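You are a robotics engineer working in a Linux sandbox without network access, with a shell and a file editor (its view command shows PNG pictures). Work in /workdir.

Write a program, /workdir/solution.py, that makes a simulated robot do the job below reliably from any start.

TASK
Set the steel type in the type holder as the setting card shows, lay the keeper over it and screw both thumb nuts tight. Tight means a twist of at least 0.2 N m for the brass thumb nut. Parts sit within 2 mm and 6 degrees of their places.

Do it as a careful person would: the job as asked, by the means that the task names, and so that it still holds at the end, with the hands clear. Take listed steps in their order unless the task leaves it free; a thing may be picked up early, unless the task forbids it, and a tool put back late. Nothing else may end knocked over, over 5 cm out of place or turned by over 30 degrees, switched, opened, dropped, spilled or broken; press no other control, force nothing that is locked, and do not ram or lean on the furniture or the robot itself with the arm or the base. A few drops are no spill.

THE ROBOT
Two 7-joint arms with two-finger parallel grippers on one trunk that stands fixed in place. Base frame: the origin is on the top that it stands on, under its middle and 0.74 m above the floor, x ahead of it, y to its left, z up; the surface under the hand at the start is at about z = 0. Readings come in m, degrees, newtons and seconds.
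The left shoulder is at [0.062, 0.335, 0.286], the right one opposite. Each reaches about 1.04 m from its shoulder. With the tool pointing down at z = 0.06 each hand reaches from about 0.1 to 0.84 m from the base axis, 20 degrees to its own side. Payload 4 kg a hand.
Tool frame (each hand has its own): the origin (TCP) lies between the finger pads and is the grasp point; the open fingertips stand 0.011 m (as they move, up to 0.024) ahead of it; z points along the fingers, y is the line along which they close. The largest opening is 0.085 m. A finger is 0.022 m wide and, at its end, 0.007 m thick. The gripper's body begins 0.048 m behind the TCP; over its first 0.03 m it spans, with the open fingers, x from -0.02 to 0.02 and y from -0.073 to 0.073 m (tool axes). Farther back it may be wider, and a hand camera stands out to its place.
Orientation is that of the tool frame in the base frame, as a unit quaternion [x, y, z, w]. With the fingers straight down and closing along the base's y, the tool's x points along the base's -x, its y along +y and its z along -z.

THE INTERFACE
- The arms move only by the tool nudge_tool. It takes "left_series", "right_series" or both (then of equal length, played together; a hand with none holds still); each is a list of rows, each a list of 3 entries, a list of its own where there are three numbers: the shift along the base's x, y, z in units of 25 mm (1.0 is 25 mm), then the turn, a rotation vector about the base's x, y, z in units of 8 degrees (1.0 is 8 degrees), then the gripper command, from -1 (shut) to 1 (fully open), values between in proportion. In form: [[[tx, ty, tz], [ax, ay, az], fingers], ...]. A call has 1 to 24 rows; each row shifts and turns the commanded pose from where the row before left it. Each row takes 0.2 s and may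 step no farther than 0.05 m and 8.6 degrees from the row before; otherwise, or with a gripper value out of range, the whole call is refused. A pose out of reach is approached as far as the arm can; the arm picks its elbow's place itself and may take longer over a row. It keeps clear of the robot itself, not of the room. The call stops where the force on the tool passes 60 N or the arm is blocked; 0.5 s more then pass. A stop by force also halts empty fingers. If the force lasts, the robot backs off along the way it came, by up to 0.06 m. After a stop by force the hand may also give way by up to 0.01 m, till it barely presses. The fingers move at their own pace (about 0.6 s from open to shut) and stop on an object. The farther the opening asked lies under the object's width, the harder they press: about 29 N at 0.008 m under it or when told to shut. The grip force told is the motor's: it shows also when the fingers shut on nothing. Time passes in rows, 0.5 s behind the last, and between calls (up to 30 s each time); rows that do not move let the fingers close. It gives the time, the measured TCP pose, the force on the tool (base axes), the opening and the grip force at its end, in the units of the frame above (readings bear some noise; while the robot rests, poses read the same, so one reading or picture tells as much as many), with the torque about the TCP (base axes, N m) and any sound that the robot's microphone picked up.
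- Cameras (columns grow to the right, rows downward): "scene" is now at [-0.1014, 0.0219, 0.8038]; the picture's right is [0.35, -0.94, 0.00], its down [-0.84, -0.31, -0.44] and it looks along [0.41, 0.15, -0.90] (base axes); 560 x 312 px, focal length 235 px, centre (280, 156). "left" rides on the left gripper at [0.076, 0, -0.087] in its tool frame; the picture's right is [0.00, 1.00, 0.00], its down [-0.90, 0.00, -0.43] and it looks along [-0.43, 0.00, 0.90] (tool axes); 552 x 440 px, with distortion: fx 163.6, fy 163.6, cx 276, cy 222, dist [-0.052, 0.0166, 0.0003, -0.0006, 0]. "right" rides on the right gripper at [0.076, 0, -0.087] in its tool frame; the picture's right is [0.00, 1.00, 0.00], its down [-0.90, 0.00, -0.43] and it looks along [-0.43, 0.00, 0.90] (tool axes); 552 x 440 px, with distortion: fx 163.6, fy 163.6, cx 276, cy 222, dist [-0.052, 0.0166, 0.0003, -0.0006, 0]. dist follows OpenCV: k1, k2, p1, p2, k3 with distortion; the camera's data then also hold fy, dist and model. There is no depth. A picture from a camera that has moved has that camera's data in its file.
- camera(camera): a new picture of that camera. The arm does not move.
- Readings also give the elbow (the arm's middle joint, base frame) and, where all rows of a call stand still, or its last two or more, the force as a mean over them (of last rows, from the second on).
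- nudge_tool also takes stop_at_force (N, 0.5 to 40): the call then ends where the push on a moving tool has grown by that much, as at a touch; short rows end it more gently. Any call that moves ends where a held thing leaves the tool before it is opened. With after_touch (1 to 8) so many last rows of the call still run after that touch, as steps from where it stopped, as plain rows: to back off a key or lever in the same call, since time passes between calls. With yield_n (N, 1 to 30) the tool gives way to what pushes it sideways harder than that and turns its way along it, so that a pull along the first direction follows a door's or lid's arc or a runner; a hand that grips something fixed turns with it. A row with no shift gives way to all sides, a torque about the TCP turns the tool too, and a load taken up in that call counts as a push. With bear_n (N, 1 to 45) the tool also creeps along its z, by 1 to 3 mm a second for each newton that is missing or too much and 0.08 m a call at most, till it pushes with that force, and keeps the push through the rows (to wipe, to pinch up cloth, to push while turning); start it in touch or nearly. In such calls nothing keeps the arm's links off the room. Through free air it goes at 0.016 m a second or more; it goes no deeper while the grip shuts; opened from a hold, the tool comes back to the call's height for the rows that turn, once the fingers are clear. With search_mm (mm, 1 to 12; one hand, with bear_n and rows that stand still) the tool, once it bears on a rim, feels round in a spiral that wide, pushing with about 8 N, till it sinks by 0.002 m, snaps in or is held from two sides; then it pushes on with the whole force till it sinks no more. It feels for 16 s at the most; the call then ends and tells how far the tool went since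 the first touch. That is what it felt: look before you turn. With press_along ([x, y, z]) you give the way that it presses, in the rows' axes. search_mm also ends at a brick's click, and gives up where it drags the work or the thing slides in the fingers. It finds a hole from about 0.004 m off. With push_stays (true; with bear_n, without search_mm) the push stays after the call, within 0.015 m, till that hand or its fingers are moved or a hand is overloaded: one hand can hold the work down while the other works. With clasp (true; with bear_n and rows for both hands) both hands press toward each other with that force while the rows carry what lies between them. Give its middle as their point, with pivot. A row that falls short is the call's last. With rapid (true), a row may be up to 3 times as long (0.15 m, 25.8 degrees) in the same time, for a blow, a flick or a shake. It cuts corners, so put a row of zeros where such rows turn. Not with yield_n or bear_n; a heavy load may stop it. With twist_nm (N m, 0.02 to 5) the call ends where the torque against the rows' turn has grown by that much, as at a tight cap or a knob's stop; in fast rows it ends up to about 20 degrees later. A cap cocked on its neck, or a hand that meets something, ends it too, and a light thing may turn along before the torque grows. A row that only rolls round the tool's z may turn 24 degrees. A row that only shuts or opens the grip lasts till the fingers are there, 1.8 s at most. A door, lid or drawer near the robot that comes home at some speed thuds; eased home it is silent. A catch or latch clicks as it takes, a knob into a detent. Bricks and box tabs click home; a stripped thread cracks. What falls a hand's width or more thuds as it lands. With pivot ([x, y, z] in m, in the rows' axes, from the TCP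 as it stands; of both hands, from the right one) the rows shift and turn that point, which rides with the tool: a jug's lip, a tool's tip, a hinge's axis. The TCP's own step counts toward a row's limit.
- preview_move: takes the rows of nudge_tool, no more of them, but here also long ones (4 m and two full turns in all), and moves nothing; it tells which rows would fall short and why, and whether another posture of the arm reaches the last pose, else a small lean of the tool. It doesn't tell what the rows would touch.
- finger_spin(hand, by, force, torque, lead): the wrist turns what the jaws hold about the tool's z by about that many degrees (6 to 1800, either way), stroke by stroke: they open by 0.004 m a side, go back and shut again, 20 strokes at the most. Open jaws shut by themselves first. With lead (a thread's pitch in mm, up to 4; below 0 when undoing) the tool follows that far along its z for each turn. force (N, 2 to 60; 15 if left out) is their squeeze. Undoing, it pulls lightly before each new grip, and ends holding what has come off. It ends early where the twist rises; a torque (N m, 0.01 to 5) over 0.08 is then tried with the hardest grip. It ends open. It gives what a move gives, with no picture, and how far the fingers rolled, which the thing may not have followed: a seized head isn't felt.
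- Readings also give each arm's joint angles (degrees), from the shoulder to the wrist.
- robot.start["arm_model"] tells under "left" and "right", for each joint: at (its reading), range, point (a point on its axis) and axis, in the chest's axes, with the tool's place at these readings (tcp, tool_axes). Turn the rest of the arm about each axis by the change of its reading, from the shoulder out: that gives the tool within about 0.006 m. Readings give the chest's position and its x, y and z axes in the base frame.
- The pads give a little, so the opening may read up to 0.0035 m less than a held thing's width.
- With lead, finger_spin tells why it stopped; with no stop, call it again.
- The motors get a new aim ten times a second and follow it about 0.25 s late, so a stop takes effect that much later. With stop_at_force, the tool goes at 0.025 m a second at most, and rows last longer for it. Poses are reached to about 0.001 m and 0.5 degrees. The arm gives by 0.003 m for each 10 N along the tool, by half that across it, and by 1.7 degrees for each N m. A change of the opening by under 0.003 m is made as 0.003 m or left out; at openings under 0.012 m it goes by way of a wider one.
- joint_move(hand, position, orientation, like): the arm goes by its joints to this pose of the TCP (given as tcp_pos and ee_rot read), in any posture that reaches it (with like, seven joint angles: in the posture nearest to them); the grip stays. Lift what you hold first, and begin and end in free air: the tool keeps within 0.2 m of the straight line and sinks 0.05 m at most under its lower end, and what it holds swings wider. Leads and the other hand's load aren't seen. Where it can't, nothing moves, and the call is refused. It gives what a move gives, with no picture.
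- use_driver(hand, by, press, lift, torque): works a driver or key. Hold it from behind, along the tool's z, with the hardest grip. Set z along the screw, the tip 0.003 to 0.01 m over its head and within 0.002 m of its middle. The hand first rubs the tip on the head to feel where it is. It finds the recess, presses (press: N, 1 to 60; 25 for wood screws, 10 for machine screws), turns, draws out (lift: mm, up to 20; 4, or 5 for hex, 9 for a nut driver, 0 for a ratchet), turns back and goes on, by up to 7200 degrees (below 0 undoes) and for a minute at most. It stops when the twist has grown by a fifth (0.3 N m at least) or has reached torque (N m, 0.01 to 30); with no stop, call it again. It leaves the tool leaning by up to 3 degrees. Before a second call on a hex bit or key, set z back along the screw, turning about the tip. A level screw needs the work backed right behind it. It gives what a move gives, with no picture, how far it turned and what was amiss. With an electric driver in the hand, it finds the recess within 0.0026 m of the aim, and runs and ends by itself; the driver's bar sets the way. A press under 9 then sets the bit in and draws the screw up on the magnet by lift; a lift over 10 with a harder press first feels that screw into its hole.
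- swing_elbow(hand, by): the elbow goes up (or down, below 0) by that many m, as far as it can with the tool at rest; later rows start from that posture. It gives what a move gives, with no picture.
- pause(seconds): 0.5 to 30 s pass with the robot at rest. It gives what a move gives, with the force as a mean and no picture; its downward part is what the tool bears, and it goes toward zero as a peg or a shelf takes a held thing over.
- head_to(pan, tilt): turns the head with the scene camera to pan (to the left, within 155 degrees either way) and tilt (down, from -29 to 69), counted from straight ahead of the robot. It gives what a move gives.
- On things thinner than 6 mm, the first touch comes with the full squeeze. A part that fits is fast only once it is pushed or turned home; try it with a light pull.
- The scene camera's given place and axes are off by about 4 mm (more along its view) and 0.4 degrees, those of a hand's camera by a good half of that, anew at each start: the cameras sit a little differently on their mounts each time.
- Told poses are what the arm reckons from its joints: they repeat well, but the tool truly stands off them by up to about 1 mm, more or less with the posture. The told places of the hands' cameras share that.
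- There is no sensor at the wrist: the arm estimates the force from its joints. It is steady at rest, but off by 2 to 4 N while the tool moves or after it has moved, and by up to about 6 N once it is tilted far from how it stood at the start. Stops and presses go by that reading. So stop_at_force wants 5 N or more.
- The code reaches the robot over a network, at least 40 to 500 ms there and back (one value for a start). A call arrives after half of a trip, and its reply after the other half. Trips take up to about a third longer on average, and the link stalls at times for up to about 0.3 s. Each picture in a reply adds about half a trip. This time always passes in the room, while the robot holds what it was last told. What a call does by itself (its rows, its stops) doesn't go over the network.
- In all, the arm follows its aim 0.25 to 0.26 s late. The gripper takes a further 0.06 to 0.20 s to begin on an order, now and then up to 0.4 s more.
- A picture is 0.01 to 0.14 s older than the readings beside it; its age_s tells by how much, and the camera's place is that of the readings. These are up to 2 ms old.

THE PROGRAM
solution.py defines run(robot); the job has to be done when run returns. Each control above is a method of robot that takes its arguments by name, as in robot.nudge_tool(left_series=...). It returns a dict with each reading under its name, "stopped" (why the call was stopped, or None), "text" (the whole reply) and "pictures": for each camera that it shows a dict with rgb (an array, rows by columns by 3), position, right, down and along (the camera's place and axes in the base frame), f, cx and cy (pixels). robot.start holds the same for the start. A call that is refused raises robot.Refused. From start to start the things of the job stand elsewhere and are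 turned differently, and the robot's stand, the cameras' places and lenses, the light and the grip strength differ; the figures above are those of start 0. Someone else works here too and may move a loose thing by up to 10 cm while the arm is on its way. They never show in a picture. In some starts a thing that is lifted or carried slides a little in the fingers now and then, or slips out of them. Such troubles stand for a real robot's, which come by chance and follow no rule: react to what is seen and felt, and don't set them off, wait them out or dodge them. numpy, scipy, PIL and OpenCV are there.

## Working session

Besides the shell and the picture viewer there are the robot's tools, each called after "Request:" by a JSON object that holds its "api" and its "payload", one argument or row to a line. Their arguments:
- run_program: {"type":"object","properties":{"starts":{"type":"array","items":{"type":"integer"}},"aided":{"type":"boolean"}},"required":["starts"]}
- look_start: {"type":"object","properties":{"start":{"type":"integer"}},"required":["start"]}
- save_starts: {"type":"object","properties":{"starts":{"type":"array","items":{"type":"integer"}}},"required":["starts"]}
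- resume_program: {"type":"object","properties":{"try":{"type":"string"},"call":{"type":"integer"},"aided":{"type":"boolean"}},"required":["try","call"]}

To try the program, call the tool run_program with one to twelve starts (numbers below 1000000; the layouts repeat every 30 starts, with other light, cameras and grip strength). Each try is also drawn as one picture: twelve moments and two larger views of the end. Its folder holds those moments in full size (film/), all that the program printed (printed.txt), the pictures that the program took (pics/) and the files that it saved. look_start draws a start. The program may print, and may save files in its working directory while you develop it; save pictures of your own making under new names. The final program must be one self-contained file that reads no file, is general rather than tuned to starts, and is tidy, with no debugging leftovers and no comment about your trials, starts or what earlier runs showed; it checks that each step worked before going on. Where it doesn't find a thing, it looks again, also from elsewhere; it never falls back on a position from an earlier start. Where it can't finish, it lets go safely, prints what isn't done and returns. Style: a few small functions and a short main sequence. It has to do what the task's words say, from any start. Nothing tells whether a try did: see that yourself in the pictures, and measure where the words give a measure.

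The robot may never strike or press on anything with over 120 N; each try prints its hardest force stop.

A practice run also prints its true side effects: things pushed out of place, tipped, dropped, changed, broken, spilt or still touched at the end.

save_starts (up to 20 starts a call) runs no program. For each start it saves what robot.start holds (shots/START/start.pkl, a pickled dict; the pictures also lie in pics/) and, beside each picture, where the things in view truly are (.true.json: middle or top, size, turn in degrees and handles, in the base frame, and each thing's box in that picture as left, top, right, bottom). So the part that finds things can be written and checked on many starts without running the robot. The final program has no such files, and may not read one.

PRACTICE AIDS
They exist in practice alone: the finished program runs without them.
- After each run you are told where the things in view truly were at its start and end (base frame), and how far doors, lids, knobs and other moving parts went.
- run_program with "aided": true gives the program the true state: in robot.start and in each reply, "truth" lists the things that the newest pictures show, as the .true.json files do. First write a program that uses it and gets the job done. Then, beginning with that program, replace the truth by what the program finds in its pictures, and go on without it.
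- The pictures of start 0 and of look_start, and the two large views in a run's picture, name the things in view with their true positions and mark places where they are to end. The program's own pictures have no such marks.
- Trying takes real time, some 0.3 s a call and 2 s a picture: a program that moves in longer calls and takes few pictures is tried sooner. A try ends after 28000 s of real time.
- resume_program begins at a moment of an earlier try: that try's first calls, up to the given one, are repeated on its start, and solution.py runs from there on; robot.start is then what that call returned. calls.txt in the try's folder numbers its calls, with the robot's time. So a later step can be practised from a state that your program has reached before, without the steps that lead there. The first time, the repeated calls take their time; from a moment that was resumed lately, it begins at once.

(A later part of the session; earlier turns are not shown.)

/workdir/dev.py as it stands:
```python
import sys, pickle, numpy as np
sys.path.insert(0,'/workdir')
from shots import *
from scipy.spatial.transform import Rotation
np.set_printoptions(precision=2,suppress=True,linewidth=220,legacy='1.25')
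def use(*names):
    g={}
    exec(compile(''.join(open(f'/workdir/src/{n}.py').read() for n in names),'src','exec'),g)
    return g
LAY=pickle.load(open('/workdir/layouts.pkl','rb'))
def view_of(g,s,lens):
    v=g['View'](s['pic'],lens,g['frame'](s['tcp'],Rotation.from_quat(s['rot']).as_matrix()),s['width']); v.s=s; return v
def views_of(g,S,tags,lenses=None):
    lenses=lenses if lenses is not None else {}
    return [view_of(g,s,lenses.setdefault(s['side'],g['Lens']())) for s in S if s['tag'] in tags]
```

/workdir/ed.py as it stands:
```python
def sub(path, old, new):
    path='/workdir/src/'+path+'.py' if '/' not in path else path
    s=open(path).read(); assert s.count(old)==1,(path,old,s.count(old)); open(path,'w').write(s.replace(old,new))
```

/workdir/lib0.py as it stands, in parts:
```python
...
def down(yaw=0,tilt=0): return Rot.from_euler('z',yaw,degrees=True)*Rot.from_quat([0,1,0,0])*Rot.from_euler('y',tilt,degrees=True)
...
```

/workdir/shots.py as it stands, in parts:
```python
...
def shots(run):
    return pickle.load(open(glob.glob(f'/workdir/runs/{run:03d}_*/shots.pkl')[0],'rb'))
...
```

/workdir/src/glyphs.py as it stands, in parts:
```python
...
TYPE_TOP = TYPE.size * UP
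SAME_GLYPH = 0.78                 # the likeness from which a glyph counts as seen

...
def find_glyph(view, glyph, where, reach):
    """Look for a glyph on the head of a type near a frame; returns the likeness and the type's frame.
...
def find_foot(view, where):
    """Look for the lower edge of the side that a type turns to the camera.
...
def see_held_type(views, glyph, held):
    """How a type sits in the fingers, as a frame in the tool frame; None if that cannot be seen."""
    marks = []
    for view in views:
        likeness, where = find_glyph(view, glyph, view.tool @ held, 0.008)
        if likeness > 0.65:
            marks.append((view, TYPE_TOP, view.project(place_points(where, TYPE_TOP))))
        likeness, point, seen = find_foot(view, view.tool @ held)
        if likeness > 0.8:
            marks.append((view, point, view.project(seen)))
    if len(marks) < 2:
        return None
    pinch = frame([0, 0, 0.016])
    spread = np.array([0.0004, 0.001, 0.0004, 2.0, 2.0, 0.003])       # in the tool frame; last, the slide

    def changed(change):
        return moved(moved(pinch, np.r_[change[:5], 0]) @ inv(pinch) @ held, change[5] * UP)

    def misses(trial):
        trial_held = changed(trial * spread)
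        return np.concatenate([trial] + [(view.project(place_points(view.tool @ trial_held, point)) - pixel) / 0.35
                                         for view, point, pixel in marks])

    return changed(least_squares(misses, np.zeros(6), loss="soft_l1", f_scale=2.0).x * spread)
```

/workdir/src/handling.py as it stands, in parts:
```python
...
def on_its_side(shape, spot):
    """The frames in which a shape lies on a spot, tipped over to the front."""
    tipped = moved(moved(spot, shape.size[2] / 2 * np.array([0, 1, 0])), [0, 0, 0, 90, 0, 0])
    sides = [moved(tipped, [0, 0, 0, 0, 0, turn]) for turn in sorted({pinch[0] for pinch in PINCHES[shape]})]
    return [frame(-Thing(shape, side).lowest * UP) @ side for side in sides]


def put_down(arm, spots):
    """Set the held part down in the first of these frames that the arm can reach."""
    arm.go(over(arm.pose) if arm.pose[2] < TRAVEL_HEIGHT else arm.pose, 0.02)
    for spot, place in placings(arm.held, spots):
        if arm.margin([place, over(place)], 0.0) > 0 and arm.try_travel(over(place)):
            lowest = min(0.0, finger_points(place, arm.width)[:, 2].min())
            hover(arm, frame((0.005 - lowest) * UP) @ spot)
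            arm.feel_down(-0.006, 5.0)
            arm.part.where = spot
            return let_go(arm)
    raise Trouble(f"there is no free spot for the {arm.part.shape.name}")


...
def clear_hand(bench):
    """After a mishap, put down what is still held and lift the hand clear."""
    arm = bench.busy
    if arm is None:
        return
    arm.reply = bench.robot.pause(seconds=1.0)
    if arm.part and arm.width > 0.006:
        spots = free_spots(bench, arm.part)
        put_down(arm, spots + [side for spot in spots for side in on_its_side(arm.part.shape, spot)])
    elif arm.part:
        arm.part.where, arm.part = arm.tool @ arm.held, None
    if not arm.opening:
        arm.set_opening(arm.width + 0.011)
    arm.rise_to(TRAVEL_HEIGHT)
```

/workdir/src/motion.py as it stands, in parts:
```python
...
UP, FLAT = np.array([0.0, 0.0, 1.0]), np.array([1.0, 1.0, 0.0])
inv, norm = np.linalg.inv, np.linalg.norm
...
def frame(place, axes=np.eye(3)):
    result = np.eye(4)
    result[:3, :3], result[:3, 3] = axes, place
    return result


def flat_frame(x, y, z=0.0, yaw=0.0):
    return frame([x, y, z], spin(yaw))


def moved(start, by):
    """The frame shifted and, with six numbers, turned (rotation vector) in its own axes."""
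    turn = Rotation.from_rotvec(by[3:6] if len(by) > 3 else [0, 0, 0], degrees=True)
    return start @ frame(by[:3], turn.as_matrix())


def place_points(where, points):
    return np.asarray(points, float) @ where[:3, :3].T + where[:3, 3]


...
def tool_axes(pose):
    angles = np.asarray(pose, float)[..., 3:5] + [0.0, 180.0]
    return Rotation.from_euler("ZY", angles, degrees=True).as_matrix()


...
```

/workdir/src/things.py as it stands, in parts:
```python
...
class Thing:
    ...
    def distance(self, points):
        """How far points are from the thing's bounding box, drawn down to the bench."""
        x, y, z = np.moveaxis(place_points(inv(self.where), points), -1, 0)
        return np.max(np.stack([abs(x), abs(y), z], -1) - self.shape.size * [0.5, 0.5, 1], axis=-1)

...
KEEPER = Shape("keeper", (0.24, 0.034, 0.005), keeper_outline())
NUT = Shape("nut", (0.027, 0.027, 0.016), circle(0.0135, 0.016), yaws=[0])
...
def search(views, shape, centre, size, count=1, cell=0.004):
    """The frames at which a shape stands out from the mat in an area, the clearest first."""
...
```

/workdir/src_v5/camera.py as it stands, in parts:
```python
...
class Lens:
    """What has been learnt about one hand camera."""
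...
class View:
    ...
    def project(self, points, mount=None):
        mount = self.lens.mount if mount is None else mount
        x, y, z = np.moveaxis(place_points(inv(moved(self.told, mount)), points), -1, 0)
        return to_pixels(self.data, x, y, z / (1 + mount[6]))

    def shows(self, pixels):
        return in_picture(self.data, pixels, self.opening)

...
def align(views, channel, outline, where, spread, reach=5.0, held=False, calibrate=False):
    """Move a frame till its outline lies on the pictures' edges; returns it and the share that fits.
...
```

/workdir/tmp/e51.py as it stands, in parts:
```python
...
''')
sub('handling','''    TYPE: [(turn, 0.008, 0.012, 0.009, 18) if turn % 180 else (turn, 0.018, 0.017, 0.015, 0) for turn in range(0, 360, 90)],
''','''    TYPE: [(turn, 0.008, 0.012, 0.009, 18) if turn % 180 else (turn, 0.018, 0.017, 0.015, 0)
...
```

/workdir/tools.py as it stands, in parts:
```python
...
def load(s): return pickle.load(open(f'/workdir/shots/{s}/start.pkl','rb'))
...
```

View /workdir/runs/038_start105/film.png

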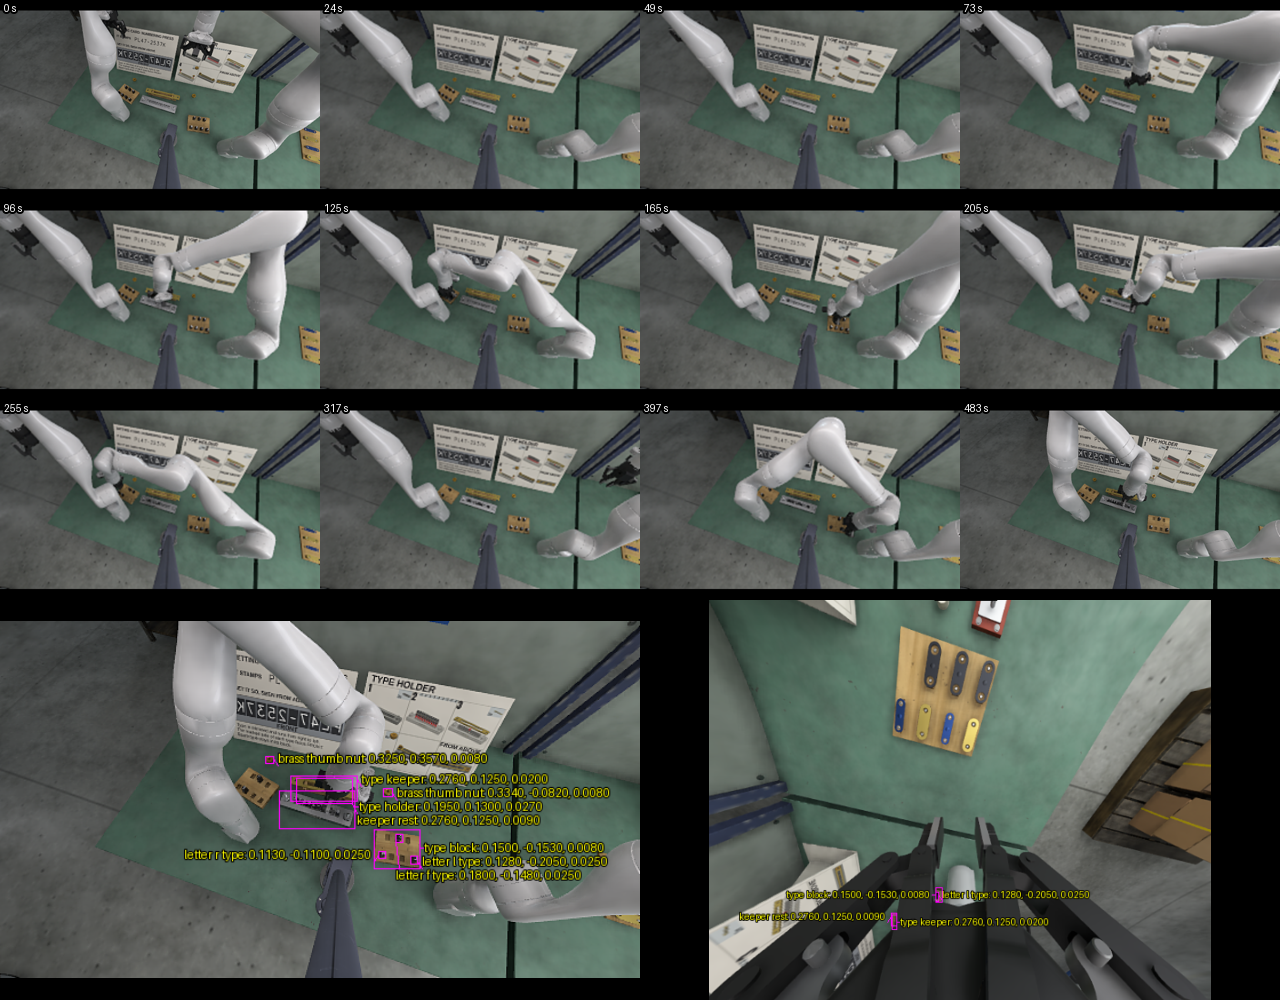

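```bash
cd /workdir && cat > tmp/k4.py <<'E'
from off import *
import cv2
S=pickle.load(open('runs/038_start105/shots.pkl','rb')); ims=[]
for i in (50,51):
    s=S[i]; print(s['pose'], [(t['name'],t['centre']) for t in s['truth'] if t['name'].endswith(' type') and abs(t['centre'][0]-.195)<.01])
    ims.append(cv2.resize(s['pic']['rgb'][120:340,176:376,::-1],None,fx=3,fy=3,interpolation=cv2.INTER_CUBIC))
cv2.imwrite('tmp/v.png',np.hstack(ims))
E
./py tmp/k4.py; cat > tmp/st.py <<'E'
import re,glob,numpy as np
rows=[];feet=[]
for f in sorted(glob.glob('runs/03[3-8]*/log.txt')):
    for l in open(f):
        m=re.search(r'aim shot (\d+) change (\[.*?\]) \[(.*?)\] \| held (.* type) err (\[.*?\]).*base.*err (\[.*?\])',l)
        if m: rows.append((f[5:17],int(m[1]),eval(m[2]),[float(x) for x in m[3].split()],eval(m[5]),eval(m[6])))
        m=re.search(r' foot ([\d.]+) (\[.*\])',l)
        if m: feet.append([float(m[1])]+eval(m[2]))
R=np.array([r[2]+r[3] for r in rows]); print(len(R)); print(np.percentile(abs(R),[50,90,99,100],axis=0).round(1))
for r in rows:
    e=np.array(r[4][:2])-r[5]
    if abs(r[3][0])>2.5 or abs(r[3][1])>4 or np.linalg.norm(e)>1.5 or abs(r[4][2])>1.5: print(r[:4],e.round(1),r[4][2])
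F=np.array(feet); print(len(F),[(t,(F[:,0]>t).mean().round(3)) for t in (.7,.8,.85,.9)])
print(F[(F[:,0]>=.78)&(np.abs(F[:,1:]).max(1)>3.5)])
E
./py tmp/st.py
```

```text
[  0.23   0.24   0.12  89.96 -30.  ] [('figure seven type', [0.195, 0.106, 0.027]), ('dash type', [0.195, 0.122, 0.027]), ('letter k type', [0.195, 0.202, 0.027]), ('figure two type', [0.195, 0.138, 0.027]), ('letter p type', [0.195, 0.058, 0.027]), ('figure three type', [0.195, 0.17, 0.027]), ('figure five type', [0.195, 0.154, 0.027]), ('figure seven type', [0.195, 0.186, 0.027])]
[  0.15   0.24   0.12  89.96 -30.  ] [('figure seven type', [0.195, 0.106, 0.027]), ('dash type', [0.195, 0.122, 0.027]), ('letter k type', [0.195, 0.202, 0.027]), ('figure two type', [0.195, 0.138, 0.027]), ('letter p type', [0.195, 0.058, 0.027]), ('figure three type', [0.195, 0.17, 0.027]), ('figure five type', [0.195, 0.154, 0.027]), ('figure seven type', [0.195, 0.186, 0.027])]
259
[[ 0.3  0.5  0.5  0.4  0.6  0. ]
 [ 0.8  1.3  1.8  1.9  1.4  0. ]
 [ 1.5  2.3  2.9  3.5  2.2  0. ]
 [ 4.4  6.9  3.4 14.2  9.2  0. ]]
('033_start12/', 31, [-0.7, -0.0, -2.7], [-0.27, -1.42, -0.0]) [ 0.  -1.8] 1.0
('033_start12/', 35, [-0.7, 0.4, -3.1], [1.41, -1.48, -0.0]) [ 0.  -1.7] 1.6
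('033_start12/', 47, [-0.8, -0.4, -2.8], [0.3, -1.6, 0.0]) [ 0.6 -1.9] 1.8
('033_start13/', 27, [-0.2, -0.3, 1.5], [-1.19, 0.11, 0.0]) [-0.2  1.1] -2.2
('033_start13/', 35, [0.0, -0.8, 1.3], [0.19, 0.54, -0.0]) [-1.  -0.2] -1.9
('033_start13/', 43, [-1.0, -0.2, 1.3], [0.15, -1.95, -0.0]) [-0.8 -0.4] -1.8
('033_start13/', 51, [-0.6, -0.1, 1.4], [-0.06, -0.23, -0.0]) [-0.6  1. ] -2.5
('033_start15/', 47, [-0.8, -0.6, -0.9], [-2.14, -1.38, -0.0]) [ 1.  -1.7] 0.6
('033_start16/', 39, [-0.7, -1.5, -2.2], [0.86, -1.47, -0.0]) [-0.1 -2.3] 1.2
('033_start16/', 51, [-0.5, -1.0, -1.1], [-0.7, -1.1, -0.0]) [-0.2 -1.6] -0.1
('033_start16/', 55, [-0.7, -1.4, -2.7], [0.44, -1.54, -0.0]) [-0.2 -3.5] 1.3
('033_start17/', 43, [-0.4, -0.4, -2.3], [-0.29, -0.82, -0.0]) [ 0.3 -1.8] 0.4
('033_start17/', 51, [-0.4, -0.2, -1.9], [0.43, -0.77, -0.0]) [ 0.2 -1.7] 1.0
('034_start1/l', 39, [-1.0, -0.8, 1.6], [-2.55, -1.69, -0.0]) [-0.6  0.2] -1.3
('034_start1/l', 85, [-0.8, -0.6, -0.9], [0.31, -1.65, 0.0]) [ 0.2 -2.4] 1.1
('034_start1/l', 105, [-0.6, -0.4, 0.6], [0.15, -1.24, -0.0]) [ 0.  -1.6] 0.6
('034_start10/', 83, [-0.2, 0.8, -1.8], [0.26, -0.27, 0.0]) [-1.  -1.9] 0.6
('034_start2/l', 90, [-0.0, 2.7, 0.3], [-2.89, -0.03, 0.0]) [-0.5 -0.9] -0.4
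('034_start4/l', 43, [-0.4, 1.1, -0.8], [-2.04, -0.87, 0.0]) [-0.6 -2. ] 1.8
('034_start7/l', 74, [-0.6, -0.7, -2.5], [0.1, -1.15, 0.0]) [ 0.  -1.7] 1.0
('034_start7/l', 78, [-0.7, -0.8, -3.0], [-0.0, -1.34, -0.0]) [-0.3 -1.9] 1.2
('034_start7/l', 82, [-0.2, -1.0, -1.3], [4.26, -0.28, 0.0]) [-0.1  0.6] 0.5
('034_start7/l', 94, [-0.5, -1.1, -2.0], [0.36, -1.06, -0.0]) [ 0.4 -1.4] 1.6
('034_start7/l', 98, [-0.5, -0.7, -2.2], [0.21, -1.07, 0.0]) [ 0.2 -1.7] 1.1
('034_start8/l', 31, [-1.0, 0.9, -3.4], [0.33, -2.04, 0.0]) [-0.5 -2.5] 1.9
('034_start8/l', 35, [-0.7, 0.9, -2.2], [-0.09, -1.43, 0.0]) [-0.6 -1.9] 0.6
('038_start100', 17, [-0.2, 1.1, -0.9], [-4.02, -0.35, -0.0]) [0.4 0. ] 0.7
('038_start100', 33, [-0.0, -0.4, -2.0], [-0.56, -0.73, -0.0]) [-0.6  0.5] 1.9
('038_start100', 79, [-0.3, 1.1, -0.6], [-2.56, -0.57, 0.0]) [0.4 0.3] 1.0
('038_start101', 35, [0.1, 2.3, 0.2], [-3.07, 0.4, -0.0]) [0.9 0.7] -0.3
('038_start102', 43, [0.1, 1.6, 0.6], [0.45, -0.29, 0.0]) [-0.6  1.7] -0.5
('038_start104', 62, [-0.6, 1.3, -0.7], [1.59, -1.27, -0.0]) [ 0.3 -1.5] 1.0
('038_start105', 13, [-0.3, -0.6, 0.7], [0.9, -0.49, 0.0]) [-0.3 -0.6] -1.6
('038_start105', 17, [-0.7, 0.2, -2.2], [-0.52, -1.31, 0.0]) [0.7 1.1] 1.8
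('038_start105', 51, [4.4, -6.9, -0.8], [14.17, 9.17, 0.0]) [ 4.1 -2.2] -1.3
('038_start106', 39, [-0.5, -1.4, -2.8], [0.27, -1.01, -0.0]) [ 0.2 -2.5] 1.6
('038_start106', 55, [-0.7, -1.0, -2.1], [-0.04, -1.48, -0.0]) [ 0.3 -2.4] 1.5
('038_start107', 25, [-0.6, -0.2, -1.1], [-0.37, -1.14, 0.0]) [-0.8  1.5] 1.0
('038_start107', 47, [-0.7, 0.4, -2.4], [0.63, -1.31, -0.0]) [ 0.4 -2.2] 1.1
('038_start107', 51, [-0.4, -0.1, -1.8], [1.37, -0.81, 0.0]) [ 0.6 -1.8] 0.6
('038_start108', 47, [-0.1, -0.6, -0.0], [0.99, -0.16, 0.0]) [-1.1 -1.3] -0.7
('038_start109', 43, [-0.9, 0.6, -0.5], [-0.68, -1.92, 0.0]) [-0.2 -1.9] 1.1
('038_start110', 31, [0.2, -0.7, -0.4], [0.87, 0.19, -0.0]) [-1.5  0.2] 0.6
('038_start111', 23, [-1.5, -0.4, -0.2], [-2.54, -2.06, -0.0]) [0.5 0.3] 0.1
('038_start111', 27, [-1.6, -0.4, -0.1], [-2.52, -2.25, 0.0]) [ 0.7 -0.1] 0.1
560 [(0.7, np.float64(0.984)), (0.8, np.float64(0.809)), (0.85, np.float64(0.662)), (0.9, np.float64(0.495))]
[[ 0.92  0.    0.8  -5.  ]
 [ 0.97  0.   -0.8   3.8 ]
 [ 0.98  0.   -0.8   3.8 ]
 [ 0.88  0.    0.    4.  ]
 [ 0.79 -0.    0.    3.8 ]
 [ 0.91  0.   -0.4   4.4 ]
 [ 0.9   0.    0.4   4.2 ]
 [ 0.78  0.    0.4   3.8 ]
 [ 0.92  0.    0.2   3.6 ]
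 [ 0.79  0.   -4.   -7.8 ]
 [ 0.95 -0.    1.6   3.6 ]
 [ 0.94 -0.    1.4   4.2 ]
 [ 0.99 -0.2   0.    3.6 ]
 [ 0.79  0.   -4.   -9.  ]
 [ 0.93  0.    0.4   3.6 ]
 [ 0.92  0.    0.6   5.2 ]
 [ 0.91 -0.    0.8   3.6 ]
 [ 0.96 -0.   -1.    5.  ]
 [ 0.91 -0.   -0.8   5.2 ]
 [ 0.9   0.   -0.6   3.6 ]
 [ 0.94  0.   -0.4   3.6 ]
 [ 0.86  0.    0.6   3.6 ]
 [ 0.8   0.    7.6  -7.4 ]
 [ 0.78  0.    1.4   4.8 ]
 [ 0.98  0.    1.4   3.8 ]
 [ 0.95 -0.   -0.4   3.6 ]
 [ 0.85  0.   -0.4   3.6 ]]
```

View /workdir/tmp/v.png

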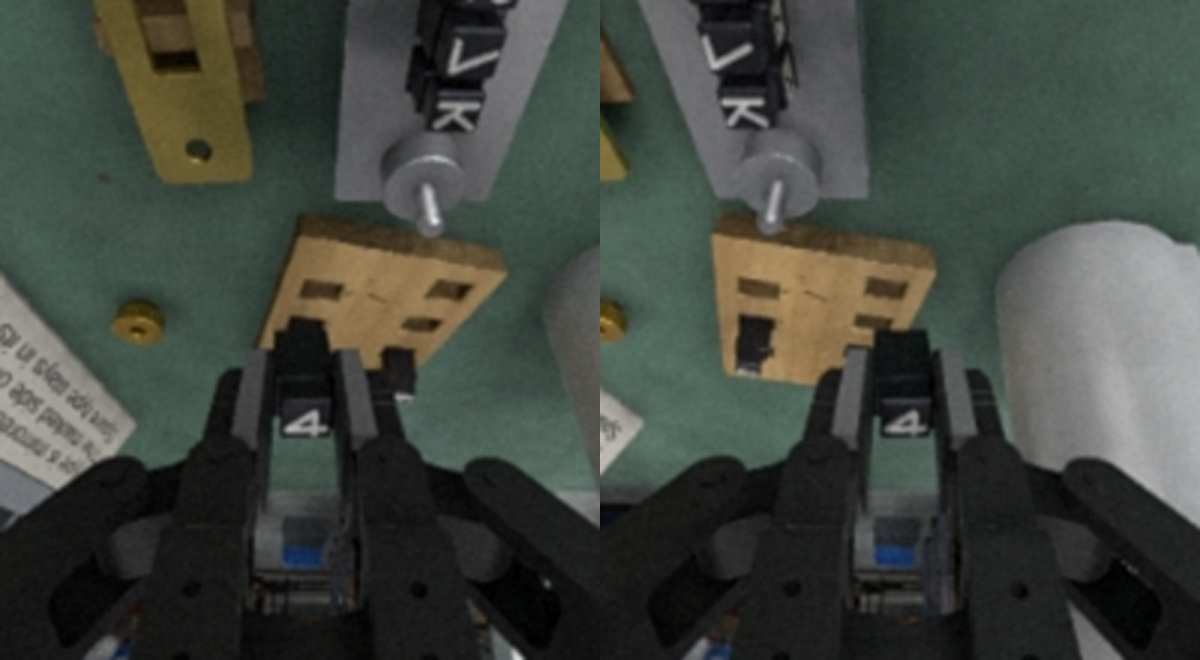

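```bash
cd /workdir && cat > tmp/e52.py <<'E'
from ed import sub
sub('glyphs','''        likeness, where = find_glyph(view, glyph, view.tool @ held, 0.008)
        if likeness > 0.65:
            marks.append((view, TYPE_TOP, view.project(place_points(where, TYPE_TOP))))
        likeness, point, seen = find_foot(view, view.tool @ held)
        if likeness > 0.8:
            marks.append((view, point, view.project(seen)))
    if len(marks) < 2:
''','''        likeness, where = find_glyph(view, glyph, view.tool @ held, 0.008)
        head = likeness, TYPE_TOP, place_points(where, TYPE_TOP)
        for least, (likeness, point, seen) in ((0.65, head), (0.8, find_foot(view, view.tool @ held))):
            aside = (place_points(inv(view.tool), seen) - place_points(held, point))[1]
            if likeness > least and abs(aside) < PAD_PLAY:
                marks.append((view, point, view.project(seen)))
    if len(marks) < 2:
''')
sub('glyphs','''SAME_GLYPH = 0.78 ''','''PAD_PLAY = 0.0035                 # how far a held type can seem to lie off the middle between the pads
SAME_GLYPH = 0.78 ''')
sub('handling','''def put_down(arm, spots):''','''def as_held(arm, spot):
    """The frame in which the held part meets a spot when the hand points straight down."""
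    where = spot @ frame(np.zeros(3), tool_axes(np.zeros(5)) @ arm.held[:3, :3])
    return frame(-Thing(arm.part.shape, where).lowest * UP) @ where


def put_down(arm, spots):''')
sub('handling','''        put_down(arm, spots + [side for spot in spots for side in on_its_side(arm.part.shape, spot)])
''','''        sides = [side for spot in spots for side in on_its_side(arm.part.shape, spot)]
        put_down(arm, spots + sides + [as_held(arm, spot) for spot in spots])
''')
E
./py tmp/e52.py; cat > tmp/st2.py <<'E'
import re,glob,numpy as np
G=[]
for f in sorted(glob.glob('runs/03[3-8]*/log.txt')):
    for l in open(f):
        m=re.search(r'glyph see_held_type ([\d.]+) (\[.*?\])',l)
        if m: G.append([float(m[1])]+eval(m[2]))
G=np.array(G); print(np.percentile(abs(G),[0,1,10,50,90,99,100],axis=0).round(2)); print(G[(abs(G[:,1:]).max(1)>2.7)])
E
./py tmp/st2.py; grep -n "" runs/038_start110/log.txt | sed -n '/tighten True 71.3/,/TROUBLE/p' | cut -c1-250
```

```text
[[0.59 0.   0.  ]
 [0.71 0.   0.  ]
 [0.88 0.   0.2 ]
 [0.95 0.4  0.6 ]
 [0.98 1.6  1.8 ]
 [0.99 2.8  2.88]
 [0.99 4.   8.  ]]
[[ 0.93 -3.    0.  ]
 [ 0.92 -3.2  -0.6 ]
 [ 0.88 -2.8   1.4 ]
 [ 0.99  0.4   2.8 ]
 [ 0.98 -0.    3.  ]
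 [ 0.59  4.   -8.  ]
 [ 0.61  4.   -8.  ]
 [ 0.63 -2.8  -5.8 ]
 [ 0.59 -3.6  -5.2 ]
 [ 0.94  0.2  -2.8 ]
 [ 0.91 -0.2   2.8 ]
 [ 0.9  -0.6   2.8 ]
 [ 0.73 -0.6   6.  ]]
250:[1205s 1235]   tighten True 71.3
251:[1211s 1239]      align find_again 1.0 [1.5, 0.2, 0.0] [ 0.  0. -0.]
252:[1211s 1239] find_again nut True brass thumb nut err [0.0, 0.7, 0.0] yaw 106.0 tilt 0 shot 91
253:[1229s 1251] == call 726 nut ('left', 'pick', array([   0.36,    0.38,    0.03, -108.  ,    0.  ]), 'place', array([   0.3 ,    0.08,    0.08, -138.19,   -0.  ]), 'goal', [295.2, 76.0, 53.0], 'cost', 5, 'of', 258, 'q', [-27, 20, -21, 128, 13, 33,
254:[1232s 1254]      align <genexpr> 1.0 [-1.1, 0.4, 0.0] [ 0.  0. -0.]
255:[1232s 1254]      align <genexpr> 1.0 [-1.1, 0.4, 0.0] [ 0.  0. -0.]
256:[1232s 1254]   confirm ([-1.1, 0.4, 0.0], 'brass thumb nut err [-1.1, 1.1, 0.0] yaw 106.0 tilt 0') shot 92
257:[1238s 1257]   picked w 0.0277
258:[1250s 1271]      align take_aim 0.57 [-2.0, -1.7, 0.3] [-0.    0.    0.59]
259:[1250s 1271]      align <genexpr> 0.92 [-0.4, -0.1, 0.2] [ 0. -0.  0.]
260:[1250s 1271]      align <genexpr> 0.93 [-0.5, -0.0, 0.2] [ 0. -0.  0.]
261:[1250s 1271]   aim shot 94 change [-0.2, -0.4, -0.2] [0. 0. 0.] | held brass thumb nut err [0.5, 0.5, 0.8] yaw 106.7 tilt 8 | base type keeper err [-1.2, 8.0, -0.9] yaw 0.2 tilt 0 z 35.6
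262:[1257s 1277]     # 751 nudge_tool STOP stopped in row 4 (left hand): the force on the tool changed by as much as was asked; the commanded pose now li
263:[1258s 1279]     # 752 nudge_tool STOP stopped in row 3 (left hand): the force on the tool changed by as much as was asked; the commanded pose now li
264:[1258s 1279]   felt to 53.6 F [-0.5 -0.2  0.5]
265:[1270s 1299]     # 753 nudge_tool STOP stopped in row 2 (left hand): it sank and bears again, or is held from two sides; the commanded pose is now th
266:[1270s 1299]   SEARCHED to 47.3
267:[1308s 1338]     # 754 finger_spin STOP the grip shut on nothing
268:[1308s 1338]     # 754 spin [299.8, 81.8, 80.2] 0.0 ['fingers rolled: 490.0']
269:[1308s 1338]   tighten False 80.2
270:[1310s 1340]     # 755 finger_spin STOP the jaws are shut, and hold nothing
271:[1310s 1340]     # 755 spin [299.8, 81.8, 80.1] 0.0 ['fingers rolled: 0.0']
272:[1310s 1340] TROUBLE a thumb nut does not come tight call 755
```

```bash
cd /workdir && cat > tmp/h1.py <<'E'
import pickle,sys,numpy as np
for r in sys.argv[1:]:
    S=pickle.load(open(f'runs/{r}/shots.pkl','rb')); last=None; out=[]
    for i,s in enumerate(S):
        for t in s['truth']:
            if t['name']=='type holder':
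                c=(round(t['centre'][0]*1000),round(t['centre'][1]*1000),round(t['yaw']))
                if last is None or max(abs(np.subtract(c,last)))>1: out.append((i,s['call'],s['tag'].split('/')[0],c)); last=c
    print(r,out)
E
./py tmp/h1.py 038_start{100,101,102,103,104,106,107,108,109,110,111}; grep -n "" runs/038_start110/log.txt | sed -n 225,250p | cut -c1-230
```

```text
038_start100 [(2, 30, 'calibrate', (245, 130, -90))]
038_start101 [(2, 29, 'calibrate', (245, 230, -90))]
038_start102 [(2, 31, 'calibrate', (245, 130, -90))]
038_start103 [(1, 25, 'survey', (245, -170, -90)), (64, 461, 'set_line', (243, -169, -91))]
038_start104 [(2, 32, 'calibrate', (245, 130, -90))]
038_start106 [(2, 27, 'calibrate', (245, 130, -90))]
038_start107 [(0, 16, 'survey', (245, 130, -90))]
038_start108 [(0, 15, 'survey', (245, 230, -90))]
038_start109 [(2, 30, 'calibrate', (245, 130, -90))]
038_start110 [(0, 14, 'survey', (295, 180, -90)), (91, 719, 'views', (295, 176, -90))]
038_start111 [(2, 30, 'calibrate', (245, 230, -90))]
225:[932s 911]      align lay_keeper 0.94 [-0.0, 0.0, 0.0] [0.   0.   0.05]
226:[932s 911]      align lay_keeper 0.82 [0.2, 0.1, -1.1] [ 0.   -0.23 -0.21]
227:[932s 911]   seated True [0.2, 0.1, 35.4] 0.2 type keeper err [0.7, 1.8, -1.1] yaw -0.4 tilt 0 type holder err [0.5, 1.0] yaw -0.2 tilt 0
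228:[938s 918]      align find_again 1.0 [0.3, 0.5, 0.0] [ 0.  0. -0.]
229:[938s 918] find_again nut True brass thumb nut err [0.8, 0.0, 0.0] yaw 81.0 tilt 0 shot 87
230:[942s 921] == call 668 nut ('right', 'pick', array([  0.36,  -0.06,   0.03, -72.  ,   0.  ]), 'place', array([  0.3 ,   0.29,   0.08, -22.19,  -0.  ]), 'goal', [295.9, 286.0, 53.0], 'cost', 0, 'of', 260, 'q', [14, 35, -42, 110
231:[944s 923]      align <genexpr> 1.0 [-1.0, 0.8, 0.0] [ 0.  0. -0.]
232:[944s 923]      align <genexpr> 1.0 [-1.0, 0.8, 0.0] [ 0.  0. -0.]
233:[944s 923]   confirm ([-1.0, 0.8, 0.0], 'brass thumb nut err [-0.1, 0.9, 0.0] yaw 81.0 tilt 0') shot 88
234:[953s 929]   picked w 0.0281
235:[964s 944]      align take_aim 0.88 [-0.2, -0.2, -0.1] [-0.    0.    0.04]
236:[964s 944]      align <genexpr> 1.0 [-0.1, 0.3, -0.3] [-0.  0. -0.]
237:[964s 944]      align <genexpr> 1.0 [-0.1, 0.3, -0.3] [-0.  0. -0.]
238:[964s 944]   aim shot 90 change [0.3, 0.0, 0.3] [0. 0. 0.] | held brass thumb nut err [-0.6, 0.7, 0.2] yaw 80.8 tilt 0 | base type keeper err [0.5, 2.0, -1.2] yaw -0.4 tilt 0 z 35.3
239:[974s 955]     # 699 nudge_tool STOP stopped in row 5 (right hand): the force on the tool changed by as much as was asked; the commanded pose now l
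240:[976s 958]     # 700 nudge_tool STOP stopped in row 4 (right hand): the force on the tool changed by as much as was asked; the commanded pose now l
241:[976s 958]   felt to 50.2 F [-0.4 -0.9 -0.9]
242:[994s 994]   SEARCHED to 48.1
243:[1058s 1067]     # 702 spin [293.7, 282.1, 72.8] 0.0413 ['fingers rolled: 980.0']
244:[1130s 1149]     # 703 spin [294.0, 281.8, 69.2] 0.0413 ['fingers rolled: 900.0']
245:[1169s 1195]     # 704 finger_spin STOP the twist at the wrist rose to the torque asked for
246:[1169s 1195]     # 704 spin [294.3, 282.3, 67.7] 0.0417 ['fingers rolled: 296.0', 'stopped: the twist at the wrist rose to the torque asked for']
247:[1193s 1220]   wrung
248:[1205s 1235]     # 714 finger_spin STOP the twist at the wrist rose to the torque asked for
249:[1205s 1235]     # 714 spin [297.5, 280.1, 71.3] 0.0413 ['fingers rolled: 1.0', 'stopped: the twist at the wrist rose to the torque asked for']
250:[1205s 1235]   tighten True 71.3
```

```bash
cd /workdir && cat > tmp/st3.py <<'E'
import re,glob,numpy as np
out=[]
for f in sorted(glob.glob('runs/03[3-8]*/log.txt')):
    fit=None;k=0
    for l in open(f):
        m=re.search(r'align take_aim ([\d.]+)',l)
        if m: fit=float(m[1])
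        m=re.search(r'aim shot (\d+).*held brass thumb nut err (\[.*?\]).*base type keeper err (\[.*?\])',l)
        if m: out.append([f[5:17],int(m[1]),fit,np.round(np.subtract(eval(m[3]),eval(m[2])),1).tolist()])
        m=re.search(r'felt to ([\d.]+)',l)
        if m and out and len(out[-1])==4 and out[-1][0]==f[5:17]: out[-1].append(m[1])
        m=re.search(r'SEARCHED to ([\d.]+)',l)
        if m and out and len(out[-1])==5 and out[-1][0]==f[5:17] and float(m[1])>40: out[-1].append(m[1])
for o in sorted(out,key=lambda o:o[2]): print(*o)
E
./py tmp/st3.py
```

```text
038_start110 94 0.57 [-1.7, 7.5, -1.7] 53.6 47.3
035_start6/l 58 0.65 [0.9, -1.2, -2.5] 49.3
037_start3/l 26 0.65 [-0.3, -2.5, -2.7] 49.4
038_start110 121 0.65 [1.6, 0.3, -1.7] 48.8
034_start1/l 193 0.66 [-0.5, 0.9, -1.9] 48.7
035_start1/l 49 0.66 [-0.1, 0.0, -0.5] 52.5 47.0
035_start4/l 36 0.67 [1.0, -1.1, -2.0] 49.0
037_start1/l 42 0.68 [0.5, 0.7, -5.2] 56.3 50.9
038_start101 71 0.68 [0.7, 0.0, -0.6] 48.6
035_start12/ 42 0.69 [0.0, -1.3, -1.3] 49.0
038_start102 70 0.69 [-0.4, 0.6, -0.2] 48.5
038_start103 94 0.69 [-1.4, -2.4, -2.6] 49.7 47.2
038_start109 70 0.69 [-1.1, 0.0, -2.1] 48.4
033_start17/ 70 0.7 [-0.6, -1.8, -2.1] 52.8 49.6
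034_start2/l 115 0.7 [-0.1, -1.0, -2.4] 48.6
034_start4/l 112 0.7 [1.3, -0.6, -1.6] 49.2
035_start10/ 46 0.7 [1.2, -1.6, -0.4] 49.3
038_start100 102 0.7 [0.3, -0.4, -0.2] 49.1
038_start104 129 0.7 [-2.1, 0.0, -2.2] 50.2 49.1
038_start106 70 0.7 [0.7, -0.1, -0.3] 48.8
038_start107 88 0.7 [0.3, -1.2, -1.5] 49.8 48.1
034_start10/ 156 0.71 [0.8, -1.3, 0.6] 51.8 47.9
033_start11/ 73 0.72 [-0.4, -0.7, -0.2] 48.6
033_start12/ 74 0.73 [-0.6, -3.0, -2.3] 49.9 49.9
034_start6/l 165 0.76 [-0.7, -0.9, -1.9] 48.7
033_start13/ 111 0.78 [-0.1, -2.2, -0.7] 49.0
035_start15/ 42 0.78 [-0.4, 0.3, -0.7] 48.4
037_start15/ 44 0.78 [0.4, -0.3, -0.7] 49.1
033_start15/ 72 0.8 [0.2, -0.5, -1.6] 48.9
033_start16/ 72 0.82 [0.2, -1.0, -1.2] 48.9
033_start14/ 72 0.86 [0.0, 1.1, -0.6] 48.0
034_start1/l 142 0.87 [0.3, -0.3, -0.4] 50.6 46.8
035_start1/l 29 0.87 [0.2, 0.0, -1.1] 49.0
033_start13/ 73 0.88 [-0.5, -1.2, 0.1] 47.8
038_start110 90 0.88 [1.1, 1.3, -1.4] 50.2 48.1
035_start10/ 20 0.89 [2.3, -0.4, -2.4] 55.8 50.5
035_start12/ 16 0.89 [0.6, -0.3, -0.2] 48.2
035_start15/ 16 0.89 [0.1, 0.3, -0.7] 49.1
033_start11/ 67 0.9 [0.7, -0.8, -0.6] 49.0
033_start15/ 66 0.9 [0.9, 0.0, -0.7] 48.8
033_start21/ 75 0.9 [0.6, 0.1, -0.7] 48.6
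034_start4/l 108 0.9 [0.6, -0.3, -1.5] 48.9
037_start1/l 38 0.9 [0.7, 1.0, 0.1] 48.4
038_start100 98 0.9 [0.4, 0.3, -0.3] 48.6
033_start12/ 66 0.91 [1.2, 0.3, 0.0] 48.3
035_start6/l 16 0.91 [1.2, 0.0, -0.6] 48.8
037_start15/ 34 0.91 [0.7, 0.6, -1.2] 48.6
037_start3/l 21 0.91 [-0.1, -3.4, -0.6] 53.2 47.9
038_start104 81 0.91 [1.2, 1.1, -0.8] 48.9
033_start16/ 66 0.92 [0.2, -0.2, -0.6] 48.6
033_start17/ 66 0.92 [0.2, 0.2, 0.1] 48.4
034_start6/l 161 0.92 [0.2, -0.3, -0.9] 53.5 48.8
034_start7/l 134 0.92 [0.1, -0.3, -0.5] 48.1
035_start4/l 16 0.92 [0.8, 0.0, -1.1] 48.4
038_start102 66 0.92 [0.3, 0.3, -0.8] 49.0
038_start106 66 0.92 [0.4, -0.4, -0.4] 48.8
038_start107 66 0.92 [0.7, 0.3, -0.9] 48.9
038_start108 66 0.92 [0.4, 1.1, -0.8] 48.7
038_start111 66 0.92 [0.1, 0.4, 0.1] 48.6
033_start14/ 66 0.93 [1.4, -0.2, -0.9] 49.0
038_start101 67 0.93 [1.4, 0.6, -0.9] 48.8
038_start103 90 0.93 [0.3, -1.3, -0.6] 48.5
038_start109 66 0.93 [1.1, 0.1, -0.4] 48.8
034_start10/ 152 0.95 [0.6, -0.2, -0.7] 48.5
035_start10/ 16 0.95 [1.3, -0.2, -2.1] 53.9 52.1
034_start2/l 111 0.96 [0.2, 0.3, -0.3] 49.0
033_start21/ 79 1.0 [0.7, 0.9, -1.0] 47.5
038_start108 70 1.0 [-0.1, 0.0, -0.5] 48.5
038_start111 70 1.0 [-1.4, 0.6, -2.0] 49.0
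```

```bash
cd /workdir && cat > tmp/k5.py <<'E'
from off import *
import glob,re
rng=np.random.default_rng(0)
def multi(views,outline,ch,where,spread,reaches):
    return max(((*align(views,ch,outline,where,spread,r),r) for r in reaches),key=lambda f:f[1]-.005*f[2])
rows=[]
for f in sorted(glob.glob('runs/03[3-8]*/log.txt')):
    S=None
    for l in open(f):
        m=re.search(r'aim shot (\d+).*held brass thumb nut err (\[.*?\]).*base type keeper err',l)
        if not m: continue
        S=S or pickle.load(open(f.replace('log.txt','shots.pkl'),'rb')); i=int(m[1]); lens=Lens(); s=S[i]
        lens.mount=s['mount']; lens.mat=s['mat']; V=[view_of(g,S[j],lens) for j in (i-1,i)]
        t=[t for t in s['truth'] if t['name']=='type keeper'][0]; w0=flat_frame(*(np.array(t['centre'])-[0,0,.0025]),t['yaw'])
        nuts=[Thing(NUT,flat_frame(*(np.array(t['centre'])-[0,0,.008]))) for t in s['truth']+S[i-1]['truth'] if 'thumb nut' in t['name'] and abs(t['centre'][2]-.049)<.002]
        if not nuts: continue
        he=np.array(eval(m[2]))/1000; O=KEEPER.outline
        free=O[nuts[0].distance(place_points(w0,O[:,:3]))>.008]
        ends=[int(sum(v.shows(v.project(place_points(w0,free[free[:,3]!=0,:3]))).mean()*50 for v in V))]
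        res=[]
        for d in (0,-.005,.005):
            w=moved(w0,[d,d/3,0]); sp=[.003,.003,.001,0,0,1]
            for r,fit in (align(V,'yellow',O,w,sp,3.0),multi(V,free,'yellow',w,sp,(3.,7.,14.))[:2]):
                res.append(f'{(w0[:3,:3].T@((r-w0)[:3,3]-he))[0]*1000:5.1f}({fit:.2f})')
        print(f[5:17],i,ends,'old',*res[::2],'new',*res[1::2])
E
./py tmp/k5.py
```

```text
033_start11/ 73 [100] old   0.7(0.74)  -7.0(0.54)   0.7(0.74) new   0.3(0.84)   0.0(0.83)   0.7(0.85)
033_start12/ 74 [100] old   2.7(0.73)  -7.4(0.56)   3.2(0.76) new   2.6(0.99)   2.5(0.99)   2.7(1.00)
033_start13/ 111 [100] old   2.2(0.78)  -6.6(0.51)   2.2(0.78) new   2.4(1.00)   2.4(1.00)   2.5(1.00)
033_start14/ 72 [100] old  -1.0(0.87)  -4.3(0.65)   4.8(0.54) new  -1.0(0.94)  -1.1(0.94)  -1.0(0.94)
033_start15/ 72 [100] old   0.5(0.80)   0.4(0.80)   6.2(0.60) new   0.5(0.80)   0.4(0.80)   0.5(0.80)
033_start16/ 72 [100] old   0.9(0.82)  -0.5(0.68)   5.4(0.48) new   0.6(0.93)   0.3(0.93)   0.8(0.93)
033_start17/ 70 [100] old   1.7(0.71)  -6.4(0.52)   1.8(0.70) new   1.8(0.94)   1.7(0.94)   1.9(0.94)
033_start21/ 79 [100] old  -0.9(1.00)  -6.1(0.63)   3.9(0.46) new  -0.9(1.00)  -0.9(1.00)  -0.9(1.00)
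034_start1/l 193 [100] old  -1.0(0.67)  -1.1(0.67)   1.9(0.54) new  -1.1(0.90)  -1.2(0.90)  -1.0(0.89)
034_start10/ 156 [100] old   1.3(0.70)  -5.9(0.52)   4.7(0.51) new   1.4(0.94)   1.3(0.94)   1.4(0.94)
034_start2/l 115 [100] old   0.9(0.70)  -7.0(0.54)   5.0(0.52) new   0.8(0.94)   0.7(0.94)   0.9(0.94)
034_start4/l 112 [100] old   0.8(0.70)  -4.1(0.52)   0.9(0.70) new   0.9(0.93)   0.8(0.93)   1.1(0.93)
034_start6/l 165 [100] old   0.8(0.71)   0.5(0.72)   1.0(0.73) new   0.6(0.98)   0.5(0.98)   0.6(0.98)
035_start1/l 49 [100] old  -0.2(0.64)  -6.3(0.51)   4.2(0.51) new  -0.2(0.87)  -0.3(0.85)  -0.2(0.87)
035_start10/ 46 [100] old   1.5(0.70)  -6.4(0.51)   1.7(0.70) new   1.7(0.94)   1.6(0.94)   1.8(0.94)
035_start12/ 42 [100] old   1.1(0.69)  -7.8(0.52)   1.2(0.69) new   1.1(0.93)   1.0(0.93)   1.2(0.93)
035_start15/ 42 [100] old   0.1(0.79)  -6.4(0.48)   7.5(0.52) new  -0.1(1.00)  -0.1(1.00)  -0.1(1.00)
035_start4/l 36 [100] old   1.4(0.67)  -4.0(0.52)   1.7(0.66) new   1.5(0.88)   1.2(0.88)   1.7(0.88)
035_start6/l 58 [100] old   1.1(0.65)  -3.7(0.55)   1.3(0.65) new   1.1(0.87)   1.0(0.87)   1.3(0.87)
037_start1/l 42 [100] old  -0.8(0.68)  -5.8(0.51)   3.1(0.52) new  -0.8(0.92)  -0.9(0.92)  -0.7(0.92)
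037_start15/ 44 [100] old   0.8(0.76)  -4.5(0.48)   7.7(0.52) new   0.4(1.00)   0.3(1.00)   0.5(1.00)
037_start3/l 26 [100] old   2.3(0.65)  -6.9(0.51)   2.4(0.66) new   2.2(0.85)   2.1(0.85)   2.3(0.85)
038_start100 102 [100] old   0.5(0.70)  -6.1(0.54)   4.6(0.51) new   0.5(0.93)   0.4(0.93)   0.5(0.93)
038_start101 71 [100] old  -0.1(0.68)  -1.4(0.67)   7.7(0.51) new  -0.1(0.89)  -0.2(0.88)   0.1(0.89)
038_start102 70 [100] old  -0.6(0.69)  -5.8(0.52)   3.4(0.52) new  -0.6(0.93)  -0.6(0.93)  -0.5(0.93)
038_start103 94 [100] old   2.0(0.68)  -7.6(0.48)   2.2(0.69) new   2.2(0.92)   2.0(0.89)   2.3(0.92)
038_start104 129 [100] old   0.1(0.69)   0.0(0.69)   4.1(0.51) new   0.1(0.93)   0.0(0.93)   0.1(0.93)
038_start106 70 [100] old   0.2(0.70)  -4.2(0.53)   0.4(0.70) new   0.5(0.94)   0.2(0.92)   0.8(0.94)
038_start107 88 [100] old   1.0(0.70)  -6.9(0.55)   5.4(0.52) new   1.0(0.94)   0.9(0.94)   1.0(0.94)
038_start108 70 [100] old  -0.1(1.00)  -0.1(1.00)   7.1(0.50) new  -0.1(1.00)  -0.1(1.00)  -0.1(1.00)
038_start109 70 [100] old  -0.1(0.69)  -0.2(0.69)   4.0(0.53) new  -0.2(0.93)  -0.3(0.93)  -0.1(0.93)
038_start110 94 [59] old  -0.3(0.65)  -0.5(0.65)   4.6(0.57) new  -0.3(0.91)  -0.5(0.91)  -0.1(0.91)
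038_start110 121 [100] old   0.0(0.66)  -1.7(0.64)   6.6(0.52) new   0.0(0.89)  -0.2(0.87)   0.2(0.89)
038_start111 70 [100] old  -0.6(1.00)  -0.6(1.00)   6.5(0.49) new  -0.6(1.00)  -0.6(1.00)  -0.5(1.00)
```

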